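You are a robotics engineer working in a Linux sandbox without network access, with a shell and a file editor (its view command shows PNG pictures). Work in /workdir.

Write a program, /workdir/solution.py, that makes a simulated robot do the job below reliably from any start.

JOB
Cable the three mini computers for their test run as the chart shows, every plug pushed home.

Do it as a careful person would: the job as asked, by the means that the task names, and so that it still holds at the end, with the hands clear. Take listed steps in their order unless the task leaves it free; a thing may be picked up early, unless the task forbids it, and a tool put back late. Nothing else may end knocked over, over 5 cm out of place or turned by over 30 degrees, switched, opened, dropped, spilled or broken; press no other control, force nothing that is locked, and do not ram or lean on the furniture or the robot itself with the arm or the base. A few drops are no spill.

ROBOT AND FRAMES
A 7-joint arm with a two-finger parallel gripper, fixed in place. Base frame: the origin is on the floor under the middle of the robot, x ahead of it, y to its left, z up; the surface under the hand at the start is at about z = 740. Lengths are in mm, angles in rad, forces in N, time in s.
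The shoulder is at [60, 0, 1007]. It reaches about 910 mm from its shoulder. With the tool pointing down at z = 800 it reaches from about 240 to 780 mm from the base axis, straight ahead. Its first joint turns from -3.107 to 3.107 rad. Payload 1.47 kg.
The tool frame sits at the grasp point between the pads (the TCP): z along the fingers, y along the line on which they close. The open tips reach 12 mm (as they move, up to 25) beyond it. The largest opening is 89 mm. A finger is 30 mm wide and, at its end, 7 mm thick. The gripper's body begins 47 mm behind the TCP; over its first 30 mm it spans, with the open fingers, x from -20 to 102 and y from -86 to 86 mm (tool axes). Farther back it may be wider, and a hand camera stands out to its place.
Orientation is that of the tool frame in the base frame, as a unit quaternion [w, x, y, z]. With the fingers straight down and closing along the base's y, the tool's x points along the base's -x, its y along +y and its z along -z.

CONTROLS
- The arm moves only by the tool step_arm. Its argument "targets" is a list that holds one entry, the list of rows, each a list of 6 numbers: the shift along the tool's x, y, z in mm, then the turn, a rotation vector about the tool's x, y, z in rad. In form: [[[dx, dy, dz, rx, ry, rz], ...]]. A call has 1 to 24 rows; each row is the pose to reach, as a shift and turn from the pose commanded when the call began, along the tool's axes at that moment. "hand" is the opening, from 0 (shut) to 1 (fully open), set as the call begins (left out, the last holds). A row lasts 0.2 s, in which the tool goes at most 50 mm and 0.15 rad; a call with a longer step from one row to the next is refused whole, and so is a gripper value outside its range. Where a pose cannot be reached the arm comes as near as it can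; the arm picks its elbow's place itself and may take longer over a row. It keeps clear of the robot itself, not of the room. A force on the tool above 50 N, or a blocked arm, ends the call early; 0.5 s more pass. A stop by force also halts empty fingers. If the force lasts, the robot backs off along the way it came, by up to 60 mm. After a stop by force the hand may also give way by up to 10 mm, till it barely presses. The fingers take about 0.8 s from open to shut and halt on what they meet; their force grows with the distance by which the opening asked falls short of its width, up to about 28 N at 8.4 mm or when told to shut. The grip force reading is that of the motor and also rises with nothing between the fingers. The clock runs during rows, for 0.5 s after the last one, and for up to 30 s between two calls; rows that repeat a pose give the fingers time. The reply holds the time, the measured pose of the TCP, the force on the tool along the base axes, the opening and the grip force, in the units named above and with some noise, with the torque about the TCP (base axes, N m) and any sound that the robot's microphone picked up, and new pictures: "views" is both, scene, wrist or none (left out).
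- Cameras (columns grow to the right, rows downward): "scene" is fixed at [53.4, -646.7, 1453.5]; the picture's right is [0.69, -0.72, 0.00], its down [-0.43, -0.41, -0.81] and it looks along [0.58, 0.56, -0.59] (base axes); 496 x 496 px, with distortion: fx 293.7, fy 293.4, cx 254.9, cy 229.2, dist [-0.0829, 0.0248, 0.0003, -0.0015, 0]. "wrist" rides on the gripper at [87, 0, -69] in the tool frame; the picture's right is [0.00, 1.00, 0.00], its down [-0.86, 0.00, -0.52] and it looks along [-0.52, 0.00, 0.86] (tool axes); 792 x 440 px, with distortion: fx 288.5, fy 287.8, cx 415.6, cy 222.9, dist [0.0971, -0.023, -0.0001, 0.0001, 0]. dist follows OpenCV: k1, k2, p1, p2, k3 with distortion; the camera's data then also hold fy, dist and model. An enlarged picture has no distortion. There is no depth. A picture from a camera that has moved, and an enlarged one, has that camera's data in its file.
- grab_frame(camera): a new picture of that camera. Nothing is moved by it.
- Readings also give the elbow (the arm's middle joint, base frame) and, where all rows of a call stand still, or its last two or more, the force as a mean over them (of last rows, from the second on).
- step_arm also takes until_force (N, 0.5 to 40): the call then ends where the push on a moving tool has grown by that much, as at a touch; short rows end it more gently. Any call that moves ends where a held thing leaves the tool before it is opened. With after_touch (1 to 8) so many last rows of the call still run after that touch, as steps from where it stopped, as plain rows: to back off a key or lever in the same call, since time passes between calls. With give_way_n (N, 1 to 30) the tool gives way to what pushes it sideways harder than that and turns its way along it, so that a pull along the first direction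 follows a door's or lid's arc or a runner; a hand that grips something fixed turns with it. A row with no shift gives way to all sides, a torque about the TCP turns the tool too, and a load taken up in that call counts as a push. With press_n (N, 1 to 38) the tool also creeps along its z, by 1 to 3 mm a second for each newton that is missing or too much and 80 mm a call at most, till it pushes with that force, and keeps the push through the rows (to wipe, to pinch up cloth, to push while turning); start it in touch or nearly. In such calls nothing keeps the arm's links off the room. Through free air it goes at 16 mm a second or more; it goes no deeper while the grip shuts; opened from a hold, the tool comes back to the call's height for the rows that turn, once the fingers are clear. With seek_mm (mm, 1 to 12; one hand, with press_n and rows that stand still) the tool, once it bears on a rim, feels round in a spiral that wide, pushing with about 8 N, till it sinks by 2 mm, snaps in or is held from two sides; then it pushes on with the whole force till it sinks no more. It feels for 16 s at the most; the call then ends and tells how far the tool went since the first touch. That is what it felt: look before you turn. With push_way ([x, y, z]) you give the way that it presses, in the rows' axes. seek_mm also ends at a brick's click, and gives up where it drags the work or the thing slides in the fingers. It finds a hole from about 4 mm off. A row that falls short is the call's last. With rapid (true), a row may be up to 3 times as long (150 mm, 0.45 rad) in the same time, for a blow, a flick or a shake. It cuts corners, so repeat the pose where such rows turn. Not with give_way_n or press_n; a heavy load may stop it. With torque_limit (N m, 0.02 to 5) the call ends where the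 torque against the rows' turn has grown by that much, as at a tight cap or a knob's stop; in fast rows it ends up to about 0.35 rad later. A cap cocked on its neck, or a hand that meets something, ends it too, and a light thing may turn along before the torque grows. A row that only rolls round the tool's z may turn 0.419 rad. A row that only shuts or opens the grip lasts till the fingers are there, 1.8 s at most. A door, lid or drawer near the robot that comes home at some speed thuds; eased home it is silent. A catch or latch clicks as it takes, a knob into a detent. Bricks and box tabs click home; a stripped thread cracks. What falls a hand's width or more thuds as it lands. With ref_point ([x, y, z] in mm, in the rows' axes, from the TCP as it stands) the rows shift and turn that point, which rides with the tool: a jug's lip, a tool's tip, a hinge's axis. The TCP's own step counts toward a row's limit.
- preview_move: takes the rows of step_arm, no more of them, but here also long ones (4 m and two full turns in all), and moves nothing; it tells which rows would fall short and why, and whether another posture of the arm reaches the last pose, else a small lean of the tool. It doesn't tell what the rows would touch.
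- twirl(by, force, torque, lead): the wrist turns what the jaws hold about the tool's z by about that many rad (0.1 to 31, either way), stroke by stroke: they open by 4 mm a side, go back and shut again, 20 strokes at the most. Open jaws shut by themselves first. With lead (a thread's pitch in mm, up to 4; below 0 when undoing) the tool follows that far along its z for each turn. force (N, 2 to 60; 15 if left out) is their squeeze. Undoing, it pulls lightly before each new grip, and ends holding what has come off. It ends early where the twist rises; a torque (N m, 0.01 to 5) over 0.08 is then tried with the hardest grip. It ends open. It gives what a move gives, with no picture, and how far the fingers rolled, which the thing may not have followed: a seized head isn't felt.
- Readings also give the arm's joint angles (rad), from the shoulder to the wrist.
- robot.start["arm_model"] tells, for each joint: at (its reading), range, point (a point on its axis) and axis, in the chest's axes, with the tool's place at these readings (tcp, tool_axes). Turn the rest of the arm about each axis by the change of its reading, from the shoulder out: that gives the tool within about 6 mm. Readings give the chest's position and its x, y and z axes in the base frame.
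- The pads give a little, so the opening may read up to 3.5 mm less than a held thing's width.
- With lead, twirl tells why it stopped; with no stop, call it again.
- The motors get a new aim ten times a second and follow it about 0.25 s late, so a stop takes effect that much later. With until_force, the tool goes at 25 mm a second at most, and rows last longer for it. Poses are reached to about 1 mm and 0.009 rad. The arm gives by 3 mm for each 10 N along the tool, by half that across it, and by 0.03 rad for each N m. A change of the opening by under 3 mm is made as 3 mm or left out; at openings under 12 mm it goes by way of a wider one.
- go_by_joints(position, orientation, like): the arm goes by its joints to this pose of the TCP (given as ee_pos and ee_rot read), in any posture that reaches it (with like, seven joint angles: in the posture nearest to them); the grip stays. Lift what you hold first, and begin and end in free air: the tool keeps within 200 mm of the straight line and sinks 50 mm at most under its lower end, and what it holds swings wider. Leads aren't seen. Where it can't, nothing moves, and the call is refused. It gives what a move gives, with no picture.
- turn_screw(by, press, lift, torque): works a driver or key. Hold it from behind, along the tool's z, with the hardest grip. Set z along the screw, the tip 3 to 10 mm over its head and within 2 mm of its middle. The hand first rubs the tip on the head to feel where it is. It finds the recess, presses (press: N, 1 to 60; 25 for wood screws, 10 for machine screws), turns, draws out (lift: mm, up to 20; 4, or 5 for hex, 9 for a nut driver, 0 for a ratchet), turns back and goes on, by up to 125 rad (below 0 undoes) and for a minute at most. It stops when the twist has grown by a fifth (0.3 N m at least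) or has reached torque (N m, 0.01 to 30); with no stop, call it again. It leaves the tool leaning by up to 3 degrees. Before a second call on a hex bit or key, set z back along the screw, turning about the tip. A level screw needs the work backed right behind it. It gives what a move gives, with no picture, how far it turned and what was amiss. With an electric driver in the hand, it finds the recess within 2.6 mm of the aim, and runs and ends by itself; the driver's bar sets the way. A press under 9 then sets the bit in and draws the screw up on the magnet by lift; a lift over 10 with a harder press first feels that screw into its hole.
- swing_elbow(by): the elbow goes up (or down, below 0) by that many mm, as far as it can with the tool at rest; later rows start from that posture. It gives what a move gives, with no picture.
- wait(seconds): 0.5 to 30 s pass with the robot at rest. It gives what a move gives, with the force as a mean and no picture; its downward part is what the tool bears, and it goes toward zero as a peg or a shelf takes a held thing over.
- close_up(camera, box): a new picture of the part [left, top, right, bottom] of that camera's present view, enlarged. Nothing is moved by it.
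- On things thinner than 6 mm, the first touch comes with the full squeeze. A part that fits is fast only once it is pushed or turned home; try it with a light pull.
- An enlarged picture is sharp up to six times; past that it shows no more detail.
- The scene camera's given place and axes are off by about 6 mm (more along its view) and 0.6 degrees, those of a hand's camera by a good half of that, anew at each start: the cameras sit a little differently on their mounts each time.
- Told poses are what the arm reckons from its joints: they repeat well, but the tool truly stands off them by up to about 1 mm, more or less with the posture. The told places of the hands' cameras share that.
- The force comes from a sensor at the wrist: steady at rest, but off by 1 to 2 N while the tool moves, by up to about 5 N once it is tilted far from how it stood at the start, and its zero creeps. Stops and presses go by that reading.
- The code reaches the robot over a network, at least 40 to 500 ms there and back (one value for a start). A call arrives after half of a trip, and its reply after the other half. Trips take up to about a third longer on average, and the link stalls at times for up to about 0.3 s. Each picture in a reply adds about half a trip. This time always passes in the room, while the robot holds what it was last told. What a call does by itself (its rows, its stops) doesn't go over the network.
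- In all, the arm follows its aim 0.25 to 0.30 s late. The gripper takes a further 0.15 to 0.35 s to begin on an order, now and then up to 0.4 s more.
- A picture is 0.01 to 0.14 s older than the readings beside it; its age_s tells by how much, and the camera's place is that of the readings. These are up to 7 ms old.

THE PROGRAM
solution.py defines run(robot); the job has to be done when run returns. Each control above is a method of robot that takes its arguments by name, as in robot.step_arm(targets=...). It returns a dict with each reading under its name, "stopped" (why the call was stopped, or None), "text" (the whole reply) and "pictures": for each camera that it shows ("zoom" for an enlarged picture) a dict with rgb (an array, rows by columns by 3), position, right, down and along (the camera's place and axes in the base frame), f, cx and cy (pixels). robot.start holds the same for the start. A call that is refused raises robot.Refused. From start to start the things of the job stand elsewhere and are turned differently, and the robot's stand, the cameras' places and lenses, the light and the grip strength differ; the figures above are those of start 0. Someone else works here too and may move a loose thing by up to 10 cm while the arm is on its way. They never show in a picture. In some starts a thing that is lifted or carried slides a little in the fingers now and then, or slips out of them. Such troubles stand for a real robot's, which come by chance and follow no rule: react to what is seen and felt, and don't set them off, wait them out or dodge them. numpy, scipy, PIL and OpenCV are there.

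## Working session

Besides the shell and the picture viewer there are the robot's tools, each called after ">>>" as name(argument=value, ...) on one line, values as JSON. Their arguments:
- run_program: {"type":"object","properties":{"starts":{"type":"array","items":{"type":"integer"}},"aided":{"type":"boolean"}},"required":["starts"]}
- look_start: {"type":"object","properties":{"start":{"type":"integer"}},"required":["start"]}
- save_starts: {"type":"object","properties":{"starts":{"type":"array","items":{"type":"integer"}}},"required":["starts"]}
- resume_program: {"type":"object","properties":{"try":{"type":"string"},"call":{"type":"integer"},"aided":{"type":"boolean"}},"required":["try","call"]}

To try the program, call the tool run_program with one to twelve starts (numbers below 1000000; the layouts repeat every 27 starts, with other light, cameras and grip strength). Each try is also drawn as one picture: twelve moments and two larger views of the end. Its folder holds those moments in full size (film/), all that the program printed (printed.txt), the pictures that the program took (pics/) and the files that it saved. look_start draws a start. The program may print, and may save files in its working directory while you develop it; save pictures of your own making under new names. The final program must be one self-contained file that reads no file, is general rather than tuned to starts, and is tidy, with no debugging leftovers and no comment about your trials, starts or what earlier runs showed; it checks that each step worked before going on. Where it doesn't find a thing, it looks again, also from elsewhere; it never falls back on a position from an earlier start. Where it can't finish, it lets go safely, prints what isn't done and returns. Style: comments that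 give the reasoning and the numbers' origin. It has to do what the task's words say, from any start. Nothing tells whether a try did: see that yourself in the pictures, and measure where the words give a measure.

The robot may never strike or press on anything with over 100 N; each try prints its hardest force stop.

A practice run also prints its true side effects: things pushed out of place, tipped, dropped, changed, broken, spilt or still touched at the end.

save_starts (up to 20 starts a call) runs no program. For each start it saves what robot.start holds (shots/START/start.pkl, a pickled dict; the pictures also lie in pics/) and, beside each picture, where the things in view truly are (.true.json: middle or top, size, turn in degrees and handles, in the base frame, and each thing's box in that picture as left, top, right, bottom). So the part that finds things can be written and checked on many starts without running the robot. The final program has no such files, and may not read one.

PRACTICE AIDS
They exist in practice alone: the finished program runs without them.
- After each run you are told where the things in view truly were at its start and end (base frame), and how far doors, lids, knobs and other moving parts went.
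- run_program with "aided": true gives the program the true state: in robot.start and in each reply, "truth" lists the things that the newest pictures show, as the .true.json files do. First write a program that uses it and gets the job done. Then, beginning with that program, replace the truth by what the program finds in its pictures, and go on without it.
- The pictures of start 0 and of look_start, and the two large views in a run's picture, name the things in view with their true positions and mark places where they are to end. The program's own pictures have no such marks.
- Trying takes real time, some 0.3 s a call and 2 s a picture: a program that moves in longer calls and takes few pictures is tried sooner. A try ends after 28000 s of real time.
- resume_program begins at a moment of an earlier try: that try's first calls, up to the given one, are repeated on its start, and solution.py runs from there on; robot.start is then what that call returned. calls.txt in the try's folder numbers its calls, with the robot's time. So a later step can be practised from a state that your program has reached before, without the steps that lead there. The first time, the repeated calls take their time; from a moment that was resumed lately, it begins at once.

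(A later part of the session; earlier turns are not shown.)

View /workdir/my/a.png

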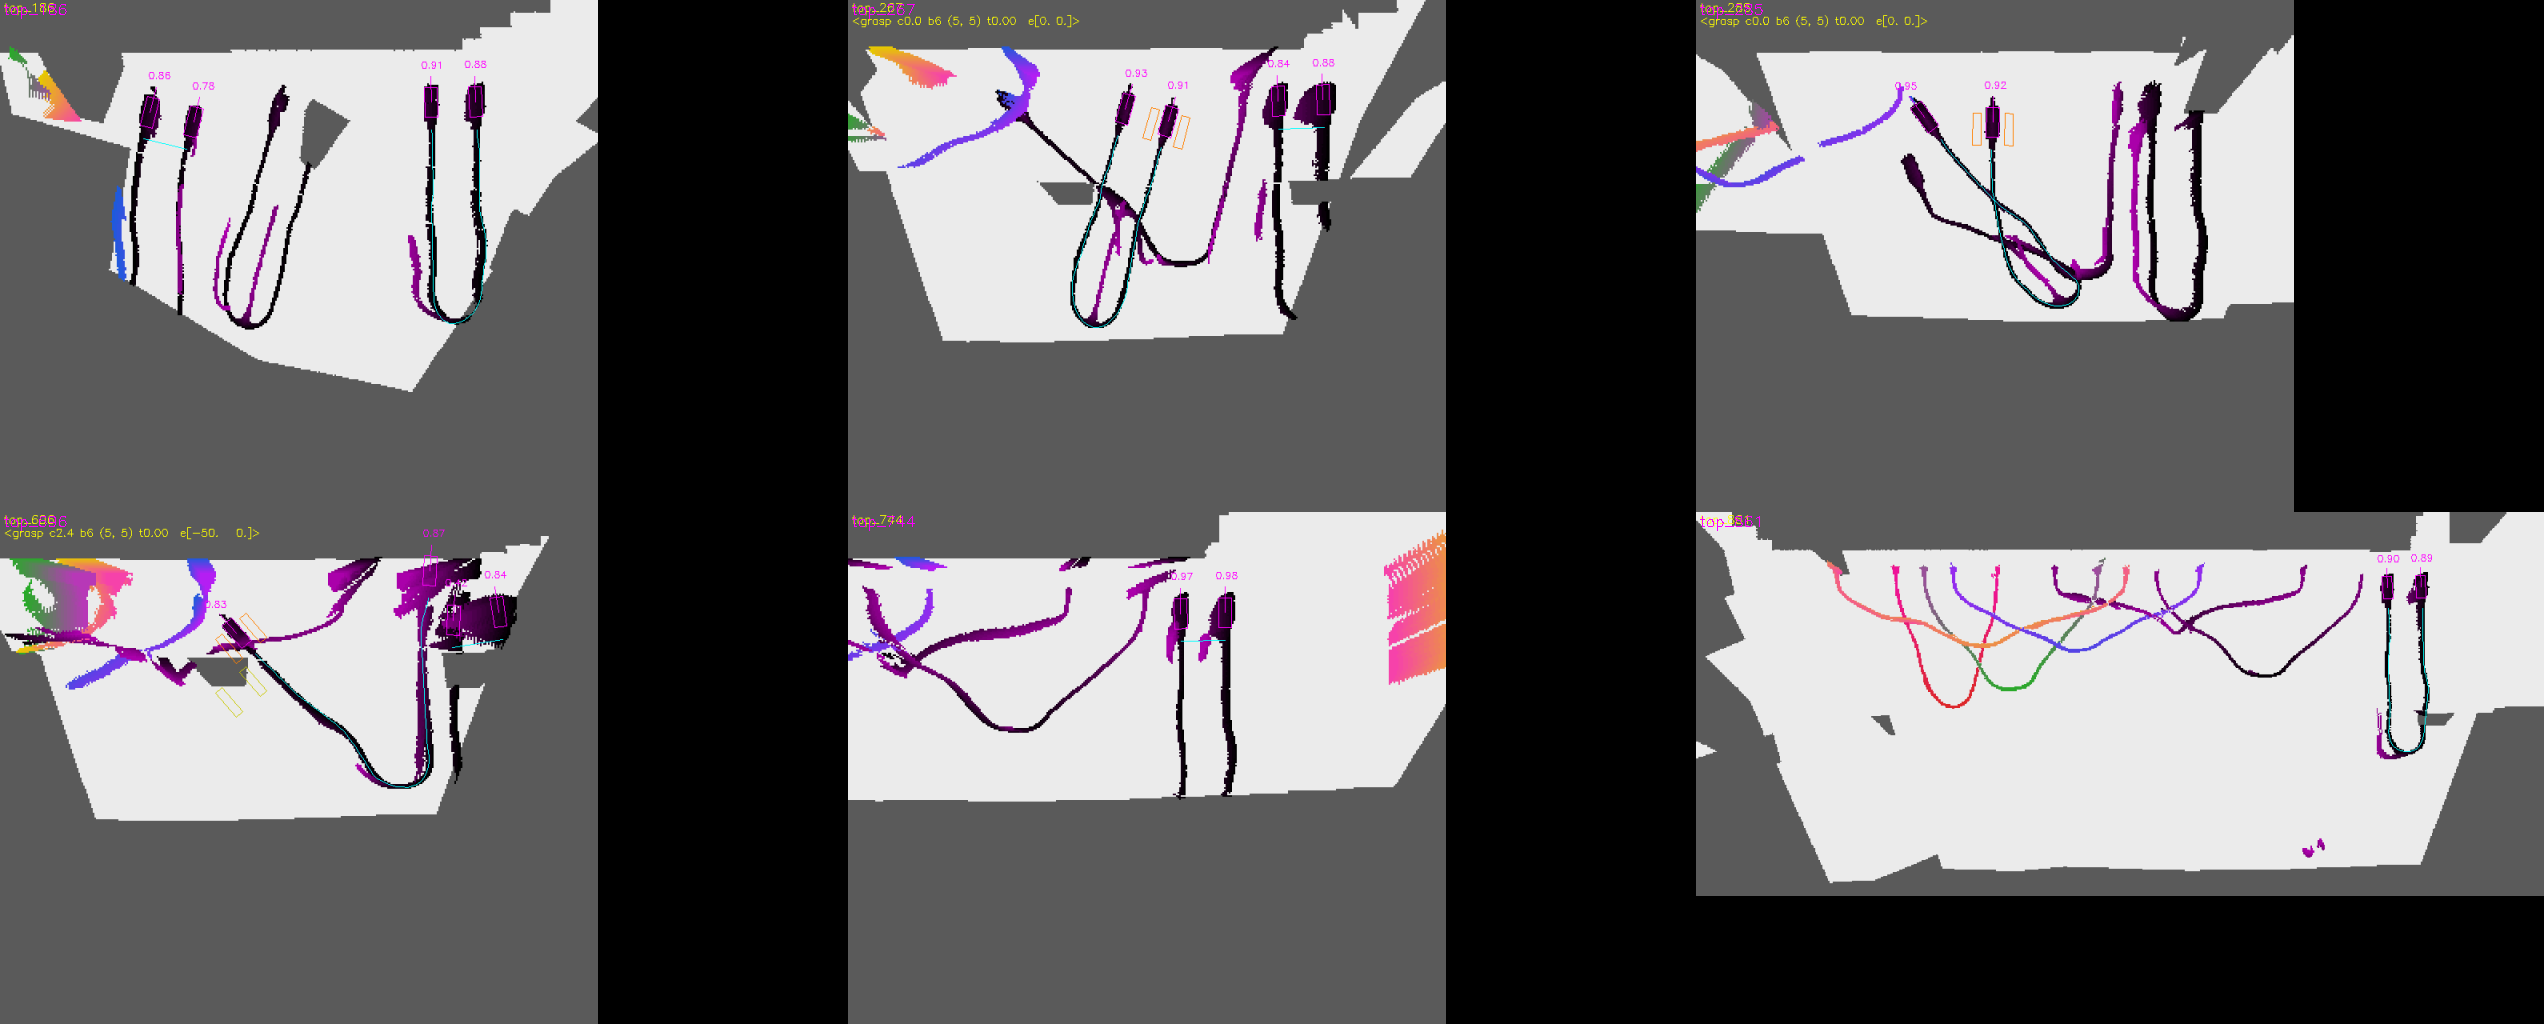

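View /workdir/my/b.png

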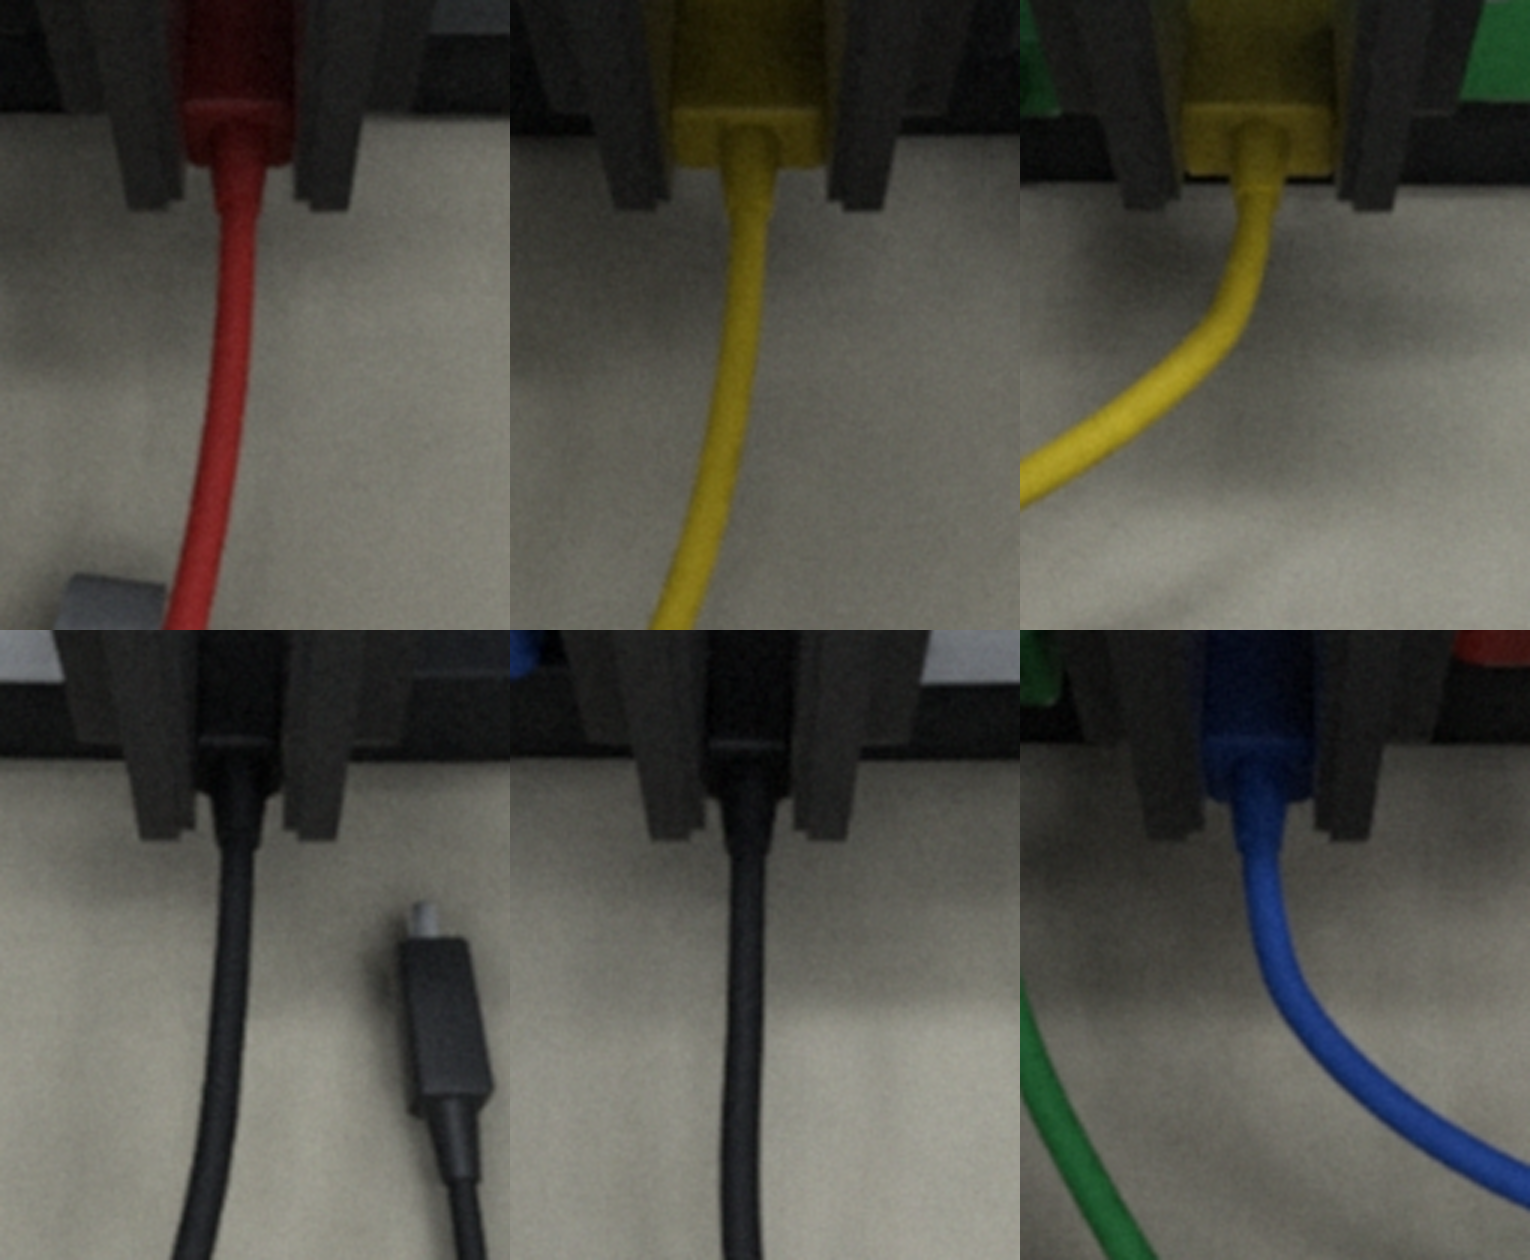

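```bash
cd /workdir/my && ls -la . src && cat src/a_head.py src/b_view.py
```

```text
.:
total 20672
drwxr-xr-x 3 agent agent    4096 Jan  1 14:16 .
drwxr-xr-x 7 agent agent    4096 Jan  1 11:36 ..
-rw-r--r-- 1 agent agent  354486 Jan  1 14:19 a.png
-rw-r--r-- 1 agent agent 1654734 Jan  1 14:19 b.png
-rw-r--r-- 1 agent agent    1442 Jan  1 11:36 base.py
-rwxr-xr-x 1 agent agent     379 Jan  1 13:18 build.sh
-rw-r--r-- 1 agent agent    5125 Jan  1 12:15 cal1.py
-rw-r--r-- 1 agent agent    2522 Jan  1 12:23 cal7.pkl
-rw-r--r-- 1 agent agent    1624 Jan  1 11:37 cam.py
-rw-r--r-- 1 agent agent    5982 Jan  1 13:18 debug.py
-rw-r--r-- 1 agent agent    1435 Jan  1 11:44 kin.py
-rw-r--r-- 1 agent agent    1442 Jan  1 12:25 lab1.py
-rw-r--r-- 1 agent agent    2119 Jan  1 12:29 lab2.py
-rw-r--r-- 1 agent agent     801 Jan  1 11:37 mont.py
-rw-r--r-- 1 agent agent    3296 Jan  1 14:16 off.py
-rw-r--r-- 1 agent agent     161 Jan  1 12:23 prep7.py
-rw-r--r-- 1 agent agent     516 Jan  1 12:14 rect7.py
-rw-r--r-- 1 agent agent 2944035 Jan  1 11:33 scene_m0.png
-rw-r--r-- 1 agent agent 2842937 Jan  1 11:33 scene_m1.png
-rw-r--r-- 1 agent agent     300 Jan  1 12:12 show7.py
drwxr-xr-x 2 agent agent    4096 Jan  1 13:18 src
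-rw-r--r-- 1 agent agent    1032 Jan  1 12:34 t.py
-rw-r--r-- 1 agent agent    1984 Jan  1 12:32 t2.py
-rw-r--r-- 1 agent agent     729 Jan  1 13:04 t3.py
-rw-r--r-- 1 agent agent     858 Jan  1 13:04 t4.py
-rw-r--r-- 1 agent agent     961 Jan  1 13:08 t5.py
-rw-r--r-- 1 agent agent     636 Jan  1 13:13 t6.py
-rw-r--r-- 1 agent agent     813 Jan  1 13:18 t7.py
-rw-r--r-- 1 agent agent    1037 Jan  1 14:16 tr.py
-rw-r--r-- 1 agent agent 2681361 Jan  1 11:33 wrist_m0.png
-rw-r--r-- 1 agent agent 2966535 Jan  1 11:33 wrist_m1.png
-rw-r--r-- 1 agent agent 3766187 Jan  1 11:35 wrist_m2.png
-rw-r--r-- 1 agent agent 3829246 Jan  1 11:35 wrist_m3.png

src:
total 88
drwxr-xr-x 2 agent agent  4096 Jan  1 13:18 .
drwxr-xr-x 3 agent agent  4096 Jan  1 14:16 ..
-rw-r--r-- 1 agent agent  5971 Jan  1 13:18 a_head.py
-rw-r--r-- 1 agent agent  6351 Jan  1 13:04 b_view.py
-rw-r--r-- 1 agent agent  7611 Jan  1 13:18 c_rail.py
-rw-r--r-- 1 agent agent 14044 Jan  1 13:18 d_scene.py
-rw-r--r-- 1 agent agent  4433 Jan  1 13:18 e_arm.py
-rw-r--r-- 1 agent agent  4691 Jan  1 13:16 f_grasp.py
-rw-r--r-- 1 agent agent 23716 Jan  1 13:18 g_job.py
"""Cable three mini computers as their test chart shows.

All lengths are in mm and all places in the robot's base frame.  The sockets
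face the robot along -x; "left" is +y.
"""
import itertools
from collections import namedtuple

import cv2
import numpy as np
from scipy import ndimage
from scipy.optimize import least_squares
from scipy.spatial import cKDTree
from scipy.spatial.transform import Rotation

# ---------------------------------------------------------------- the equipment

# Catalogue sizes: body width and height, nose length, half size of the socket's mouth.
Kind = namedtuple("Kind", "width height nose mouth")
NET = Kind(15.0, 13.0, 12.0, (6.5, 4.6))
VIDEO = Kind(21.0, 12.0, 8.0, (7.7, 2.9))
POWER = Kind(12.0, 12.0, 8.0, (3.4, 3.4))
BODY = 28.0          # length of every plug's body
BOOT = 12.0          # the tapered sleeve behind the body
CORD_RADIUS = 2.25

# Pixel classes.  A lead is known by its colour.
UNKNOWN, BENCH, YELLOW, RED, GREEN, BLUE, BLACK = range(7)
COLOURS = (YELLOW, RED, GREEN, BLUE, BLACK)
KIND = {YELLOW: VIDEO, RED: NET, GREEN: NET, BLUE: NET, BLACK: POWER}
CORD_LENGTH = {YELLOW: 430.0, RED: 390.0, GREEN: 390.0, BLUE: 390.0, BLACK: 390.0}   # boot to boot

# The boxes on the rail: their middles, measured along the rail from the green
# computer, and their sockets from left to right.
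COMPUTER = (("NET", NET), ("VIDEO", VIDEO), ("12V", POWER))
BOXES = {
    "MONITOR": (367.3, (("VIDEO", VIDEO),)),
    "NETWORK": (254.3, (("1", NET), ("2", NET), ("3", NET))),
    "RED": (127.1, COMPUTER),
    "GREEN": (0.0, COMPUTER),
    "BLUE": (-127.1, COMPUTER),
    "HUB": (-258.1, (("A", POWER), ("B", POWER), ("C", POWER))),
}
PITCH = 36.0         # from socket to socket within a box
SOCKET_HEIGHT = 47.0  # above the bench
BOX_BOTTOM, BOX_TOP = -22.0, 27.0   # from the sockets' height

Socket = namedtuple("Socket", "box along kind")
SOCKETS = {f"{box} {label}": Socket(box, middle + PITCH * ((len(row) - 1) / 2 - i), kind)
           for box, (middle, row) in BOXES.items() for i, (label, kind) in enumerate(row)}

# The chart on the wall, each line with its left socket first.
Link = namedtuple("Link", "colour left right")
CHART = (
    Link(YELLOW, "MONITOR VIDEO", "GREEN VIDEO"),
    Link(RED, "NETWORK 1", "RED NET"),
    Link(GREEN, "NETWORK 2", "GREEN NET"),
    Link(BLUE, "NETWORK 3", "BLUE NET"),
    Link(BLACK, "RED 12V", "HUB A"),
    Link(BLACK, "GREEN 12V", "HUB B"),
    Link(BLACK, "BLUE 12V", "HUB C"),
)


# ---------------------------------------------------------------- geometry

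def unit(v):
    return v / (np.linalg.norm(v, axis=-1, keepdims=True) + 1e-12)


def wrap(angle):
    return (angle + np.pi) % (2 * np.pi) - np.pi


def heading(yaw):
    return np.stack([np.cos(yaw), np.sin(yaw), np.zeros_like(yaw)], -1)


def frame(yaw, pitch=0.0, roll=0.0):
    """Axes (columns) of a thing that points along yaw with its nose up by pitch."""
    return Rotation.from_euler("ZYX", [yaw, -pitch, roll]).as_matrix()


def tool_frame(yaw=0.0, tilt=0.0, roll=0.0):
    """Fingers down and tilted forward, with the camera behind them."""
    return frame(yaw, tilt, roll) @ np.diag([-1.0, 1.0, -1.0])


def turn(rotation_vector):
    return Rotation.from_rotvec(rotation_vector).as_matrix()


def told_pose(reply):
    w, x, y, z = reply["ee_rot"]
    return np.array(reply["ee_pos"], float), Rotation.from_quat([x, y, z, w]).as_matrix()


def lattice(*axes):
    return np.stack(np.meshgrid(*axes, indexing="ij"), -1)


class ArmModel:
    """The arm's geometry, and the small errors of its joints' zeros and of its camera's mount."""

    def __init__(self, start):
        model = start["arm_model"]
        chest, origin = np.array(start["chest axes"]).T, np.array(start["chest position"])
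        self.zero = np.array(model["at"])
        self.limits = np.array(model["range"]).T
        self.points = np.array(model["point"]) @ chest.T + origin
        self.axes = unit(np.array(model["axis"]) @ chest.T)
        self.tcp, self.tool = chest @ model["tcp"] + origin, chest @ np.array(model["tool_axes"]).T
        self.errors = np.zeros(13)   # seven joints; the camera's shift and turn in the tool's axes

    def forward(self, joints):
        """The tool's place and axes, and its shift and turn per radian of each joint."""
        axes, shift, points, spins = np.eye(3), np.zeros(3), [], []
        for point, axis, step in zip(self.points, self.axes, turn(self.axes * (joints - self.zero)[:, None])):
            points.append(axes @ point + shift)
            spins.append(axes @ axis)
            shift, axes = shift + axes @ (point - step @ point), axes @ step
        tcp = axes @ self.tcp + shift
        return tcp, axes @ self.tool, np.c_[np.cross(spins, tcp - np.array(points)), spins].T

    def inverse(self, tcp, tool, joints):
        """Joint angles near the given ones that reach the pose, or None."""
        low, high = self.limits[0] + 0.08, self.limits[1] - 0.08
        scale = np.array([1, 1, 1, 200, 200, 200])     # a radian counts as 200 mm
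        joints = np.array(joints, float)
        for _ in range(60):
            place, axes, jacobian = self.forward(joints)
            miss = np.r_[tcp - place, Rotation.from_matrix(tool @ axes.T).as_rotvec()] * scale
            if np.linalg.norm(miss) < 0.3:
                return joints
            jacobian = jacobian * scale[:, None]
            for _ in range(3):
                step = jacobian.T @ np.linalg.solve(jacobian @ jacobian.T + 25 * np.eye(6), miss)
                stuck = ((joints <= low) & (step < 0)) | ((joints >= high) & (step > 0))
                if not stuck.any():
                    break
                jacobian[:, stuck] = 0
            joints = np.clip(joints + step * min(1, 0.3 / (abs(step).max() + 1e-9)), low, high)
        return None

    def true_pose(self, told, jacobian):
        error = jacobian @ self.errors[:7]
        return told[0] + error[:3], turn(error[3:]) @ told[1]


# ---------------------------------------------------------------- pictures

# What the wide-open fingers hide, as (y, z) in the tool's plane x = 0, with a margin.
FINGER_OUTLINE = ((51, 34), (68, 34), (70, -12), (110, -50), (0, -50), (0, -26), (35, -26), (35, 3))


class View:
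    """One picture of the wrist camera, freed of distortion."""

    def __init__(self, reply, model, camera="wrist"):
        picture = reply["pictures"][camera]
        self.told = tcp, tool = told_pose(reply)
        self.jacobian = model.forward(np.array(reply["joint angles"]))[2]
        self.seat = (np.array(picture["position"], float) - tcp) @ tool
        self.aim = Rotation.from_matrix([picture[k] for k in ("right", "down", "along")]).as_matrix() @ tool
        # The told centre counts from a pixel's corner, OpenCV from its middle.
        self.K = np.array([[picture["f"], 0, picture["cx"] - 0.5],
                           [0, picture.get("fy", picture["f"]), picture["cy"] - 0.5], [0, 0, 1]])
        rgb = np.ascontiguousarray(picture["rgb"])
        self.size = rgb.shape[1::-1]
        u, v = cv2.initUndistortRectifyMap(self.K, np.array(picture.get("dist", [0.0] * 5), float),
                                           None, self.K, self.size, cv2.CV_32FC1)
        self.rgb = cv2.remap(rgb, u, v, cv2.INTER_CUBIC, borderMode=cv2.BORDER_REPLICATE)
        self.inside = (u > 1) & (u < self.size[0] - 2) & (v > 1) & (v < self.size[1] - 2)
        self.labels = None
        self.correct(model)

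    def correct(self, model):
        self.tcp, self.tool = model.true_pose(self.told, self.jacobian)
        self.position = self.tcp + self.tool @ (self.seat + model.errors[7:10])
        self.matrix = self.K @ self.aim @ (self.tool @ turn(model.errors[10:])).T

    def project(self, points):
        h = (points - self.position) @ self.matrix.T
        return h[..., :2] / np.maximum(h[..., 2:], 1e-3)

    def rays(self, pixels):
        pixels = np.asarray(pixels, float)
        return np.concatenate([pixels, np.ones_like(pixels[..., :1])], -1) @ np.linalg.inv(self.matrix).T

    def at_height(self, pixels, z):
        rays = self.rays(pixels)
        return self.position + rays * (z - self.position[2]) / np.minimum(rays[..., 2:], -1e-3)

    def sample(self, image, points, interpolation=cv2.INTER_LINEAR):
        """The image's values at a two-dimensional array of points in space."""
        return cv2.remap(image, self.project(points).astype(np.float32), None, interpolation)

    def unhidden(self):
        """Pixels that show the room and not the open fingers."""
        mask = self.inside.astype(np.uint8)
        for side in (1, -1):
            outline = np.array([(0, side * y, z) for y, z in FINGER_OUTLINE]) @ self.tool.T + self.tcp
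            cv2.fillPoly(mask, [self.project(outline).round().astype(np.int32)], 0)
        return mask > 0

    def label(self, rail):
        """Class the pixels that look at the bench in front of the rail."""
        pixels = lattice(np.arange(self.size[1]), np.arange(self.size[0]))[..., ::-1]
        ground = self.at_height(pixels, rail.bench)
        # Farther than 450 mm a cord is under three pixels wide.
        usable = self.unhidden() & (np.linalg.norm(ground - self.position, axis=-1) < 450)
        usable &= ground[..., 0] < rail.face(0) + 70
        for share in (0, 0.1, 0.2, 0.3):
            usable &= ~rail.covers(ground + share * (self.position - ground), 3)
        self.labels = np.zeros(usable.shape, np.uint8)
        on_bench = usable & (ground[..., 0] > rail.face(0) - rail.DEPTH)
        if on_bench.sum() < 1000:
            return self
        self.labels[:] = classify(self.rgb, on_bench) * usable
        return self


def square(size):
    return np.ones((size, size), np.uint8)


def grown(mask, pixels):
    return cv2.dilate(mask.astype(np.uint8), square(2 * pixels + 1)) > 0


def classify(rgb, on_bench):
    """Class each pixel as bench or as a lead's colour, judging by the bench around it."""
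    image = cv2.GaussianBlur(rgb.astype(np.float32), (0, 0), 0.5) + 1
    image /= bench_tint(image[on_bench][::3])
    light = cv2.morphologyEx(cv2.GaussianBlur(image.min(-1), (0, 0), 2), cv2.MORPH_CLOSE, square(61))
    image /= cv2.GaussianBlur(light, (0, 0), 6)[..., None]
    r, g, b = cv2.split(image)
    weakest = image.min(-1)      # low on every lead, whatever its colour
    hue, saturation, value = cv2.split(cv2.cvtColor(image, cv2.COLOR_RGB2HSV))
    peak = cv2.dilate(saturation * (saturation * value > 0.15), square(5))
    coloured = (peak > 0.36) & (saturation > np.maximum(0.6 * peak, 0.27))
    by_hue = np.array([RED, YELLOW, GREEN, BLUE, RED], np.uint8)[np.digitize(hue, (25, 85, 180, 290))]
    # A contact shadow can be as dark as a black lead, but it keeps the bench's tint, against
    # which black plastic is a fifth bluer.  A far cord is paler, but a thin sharp line.
    shade = g - 2.2 * np.clip(cv2.GaussianBlur(b / r, (0, 0), 0.8) - 1, 0, 0.2)
    thin = cv2.morphologyEx(weakest, cv2.MORPH_BLACKHAT, square(7)) > 0.3
    black = ((shade < 0.29) | thin) & (g < 0.7) & ~grown(coloured, 2)
    black = ndimage.binary_opening(black, square(2))
    labels = np.where(coloured, by_hue, np.where(black, BLACK, BENCH)).astype(np.uint8)
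    # Blur mixes light, not pixel values: a lead's edge is where half the bench's light is reached.
    linear = np.minimum(weakest, 1.1) ** 2.2
    bright, dark = cv2.dilate(linear, square(5)), cv2.erode(linear, square(5))
    fringe = (linear < (bright + dark) / 2) & (bright > dark + 0.35)
    for _ in range(2):
        wider = cv2.dilate(labels, cv2.getStructuringElement(cv2.MORPH_CROSS, (3, 3)))
        labels = np.where((labels == BENCH) & fringe, wider, labels)
    return labels


def bench_tint(pixels):
    """The bench's colour, from pixels that mostly show it."""
    usual = np.median(pixels, 0)
    if usual.max() < 248:
        return usual / usual[1]
    # Overexposed: only the soft shadows keep the tint.  They are the most yellow of the pale pixels.
    pale = pixels[(pixels.max(1) < 250) & (pixels.min(1) > 0.72 * pixels.max(1)) & (pixels[:, 1] > 170)]
    if len(pale) < 10:
        return np.ones(3, np.float32)
    yellowness = pale[:, 0] / pale[:, 2]
    shadows = pale[yellowness >= np.percentile(yellowness, 60)]
    return np.median(shadows / shadows[:, 1:2], 0)
```

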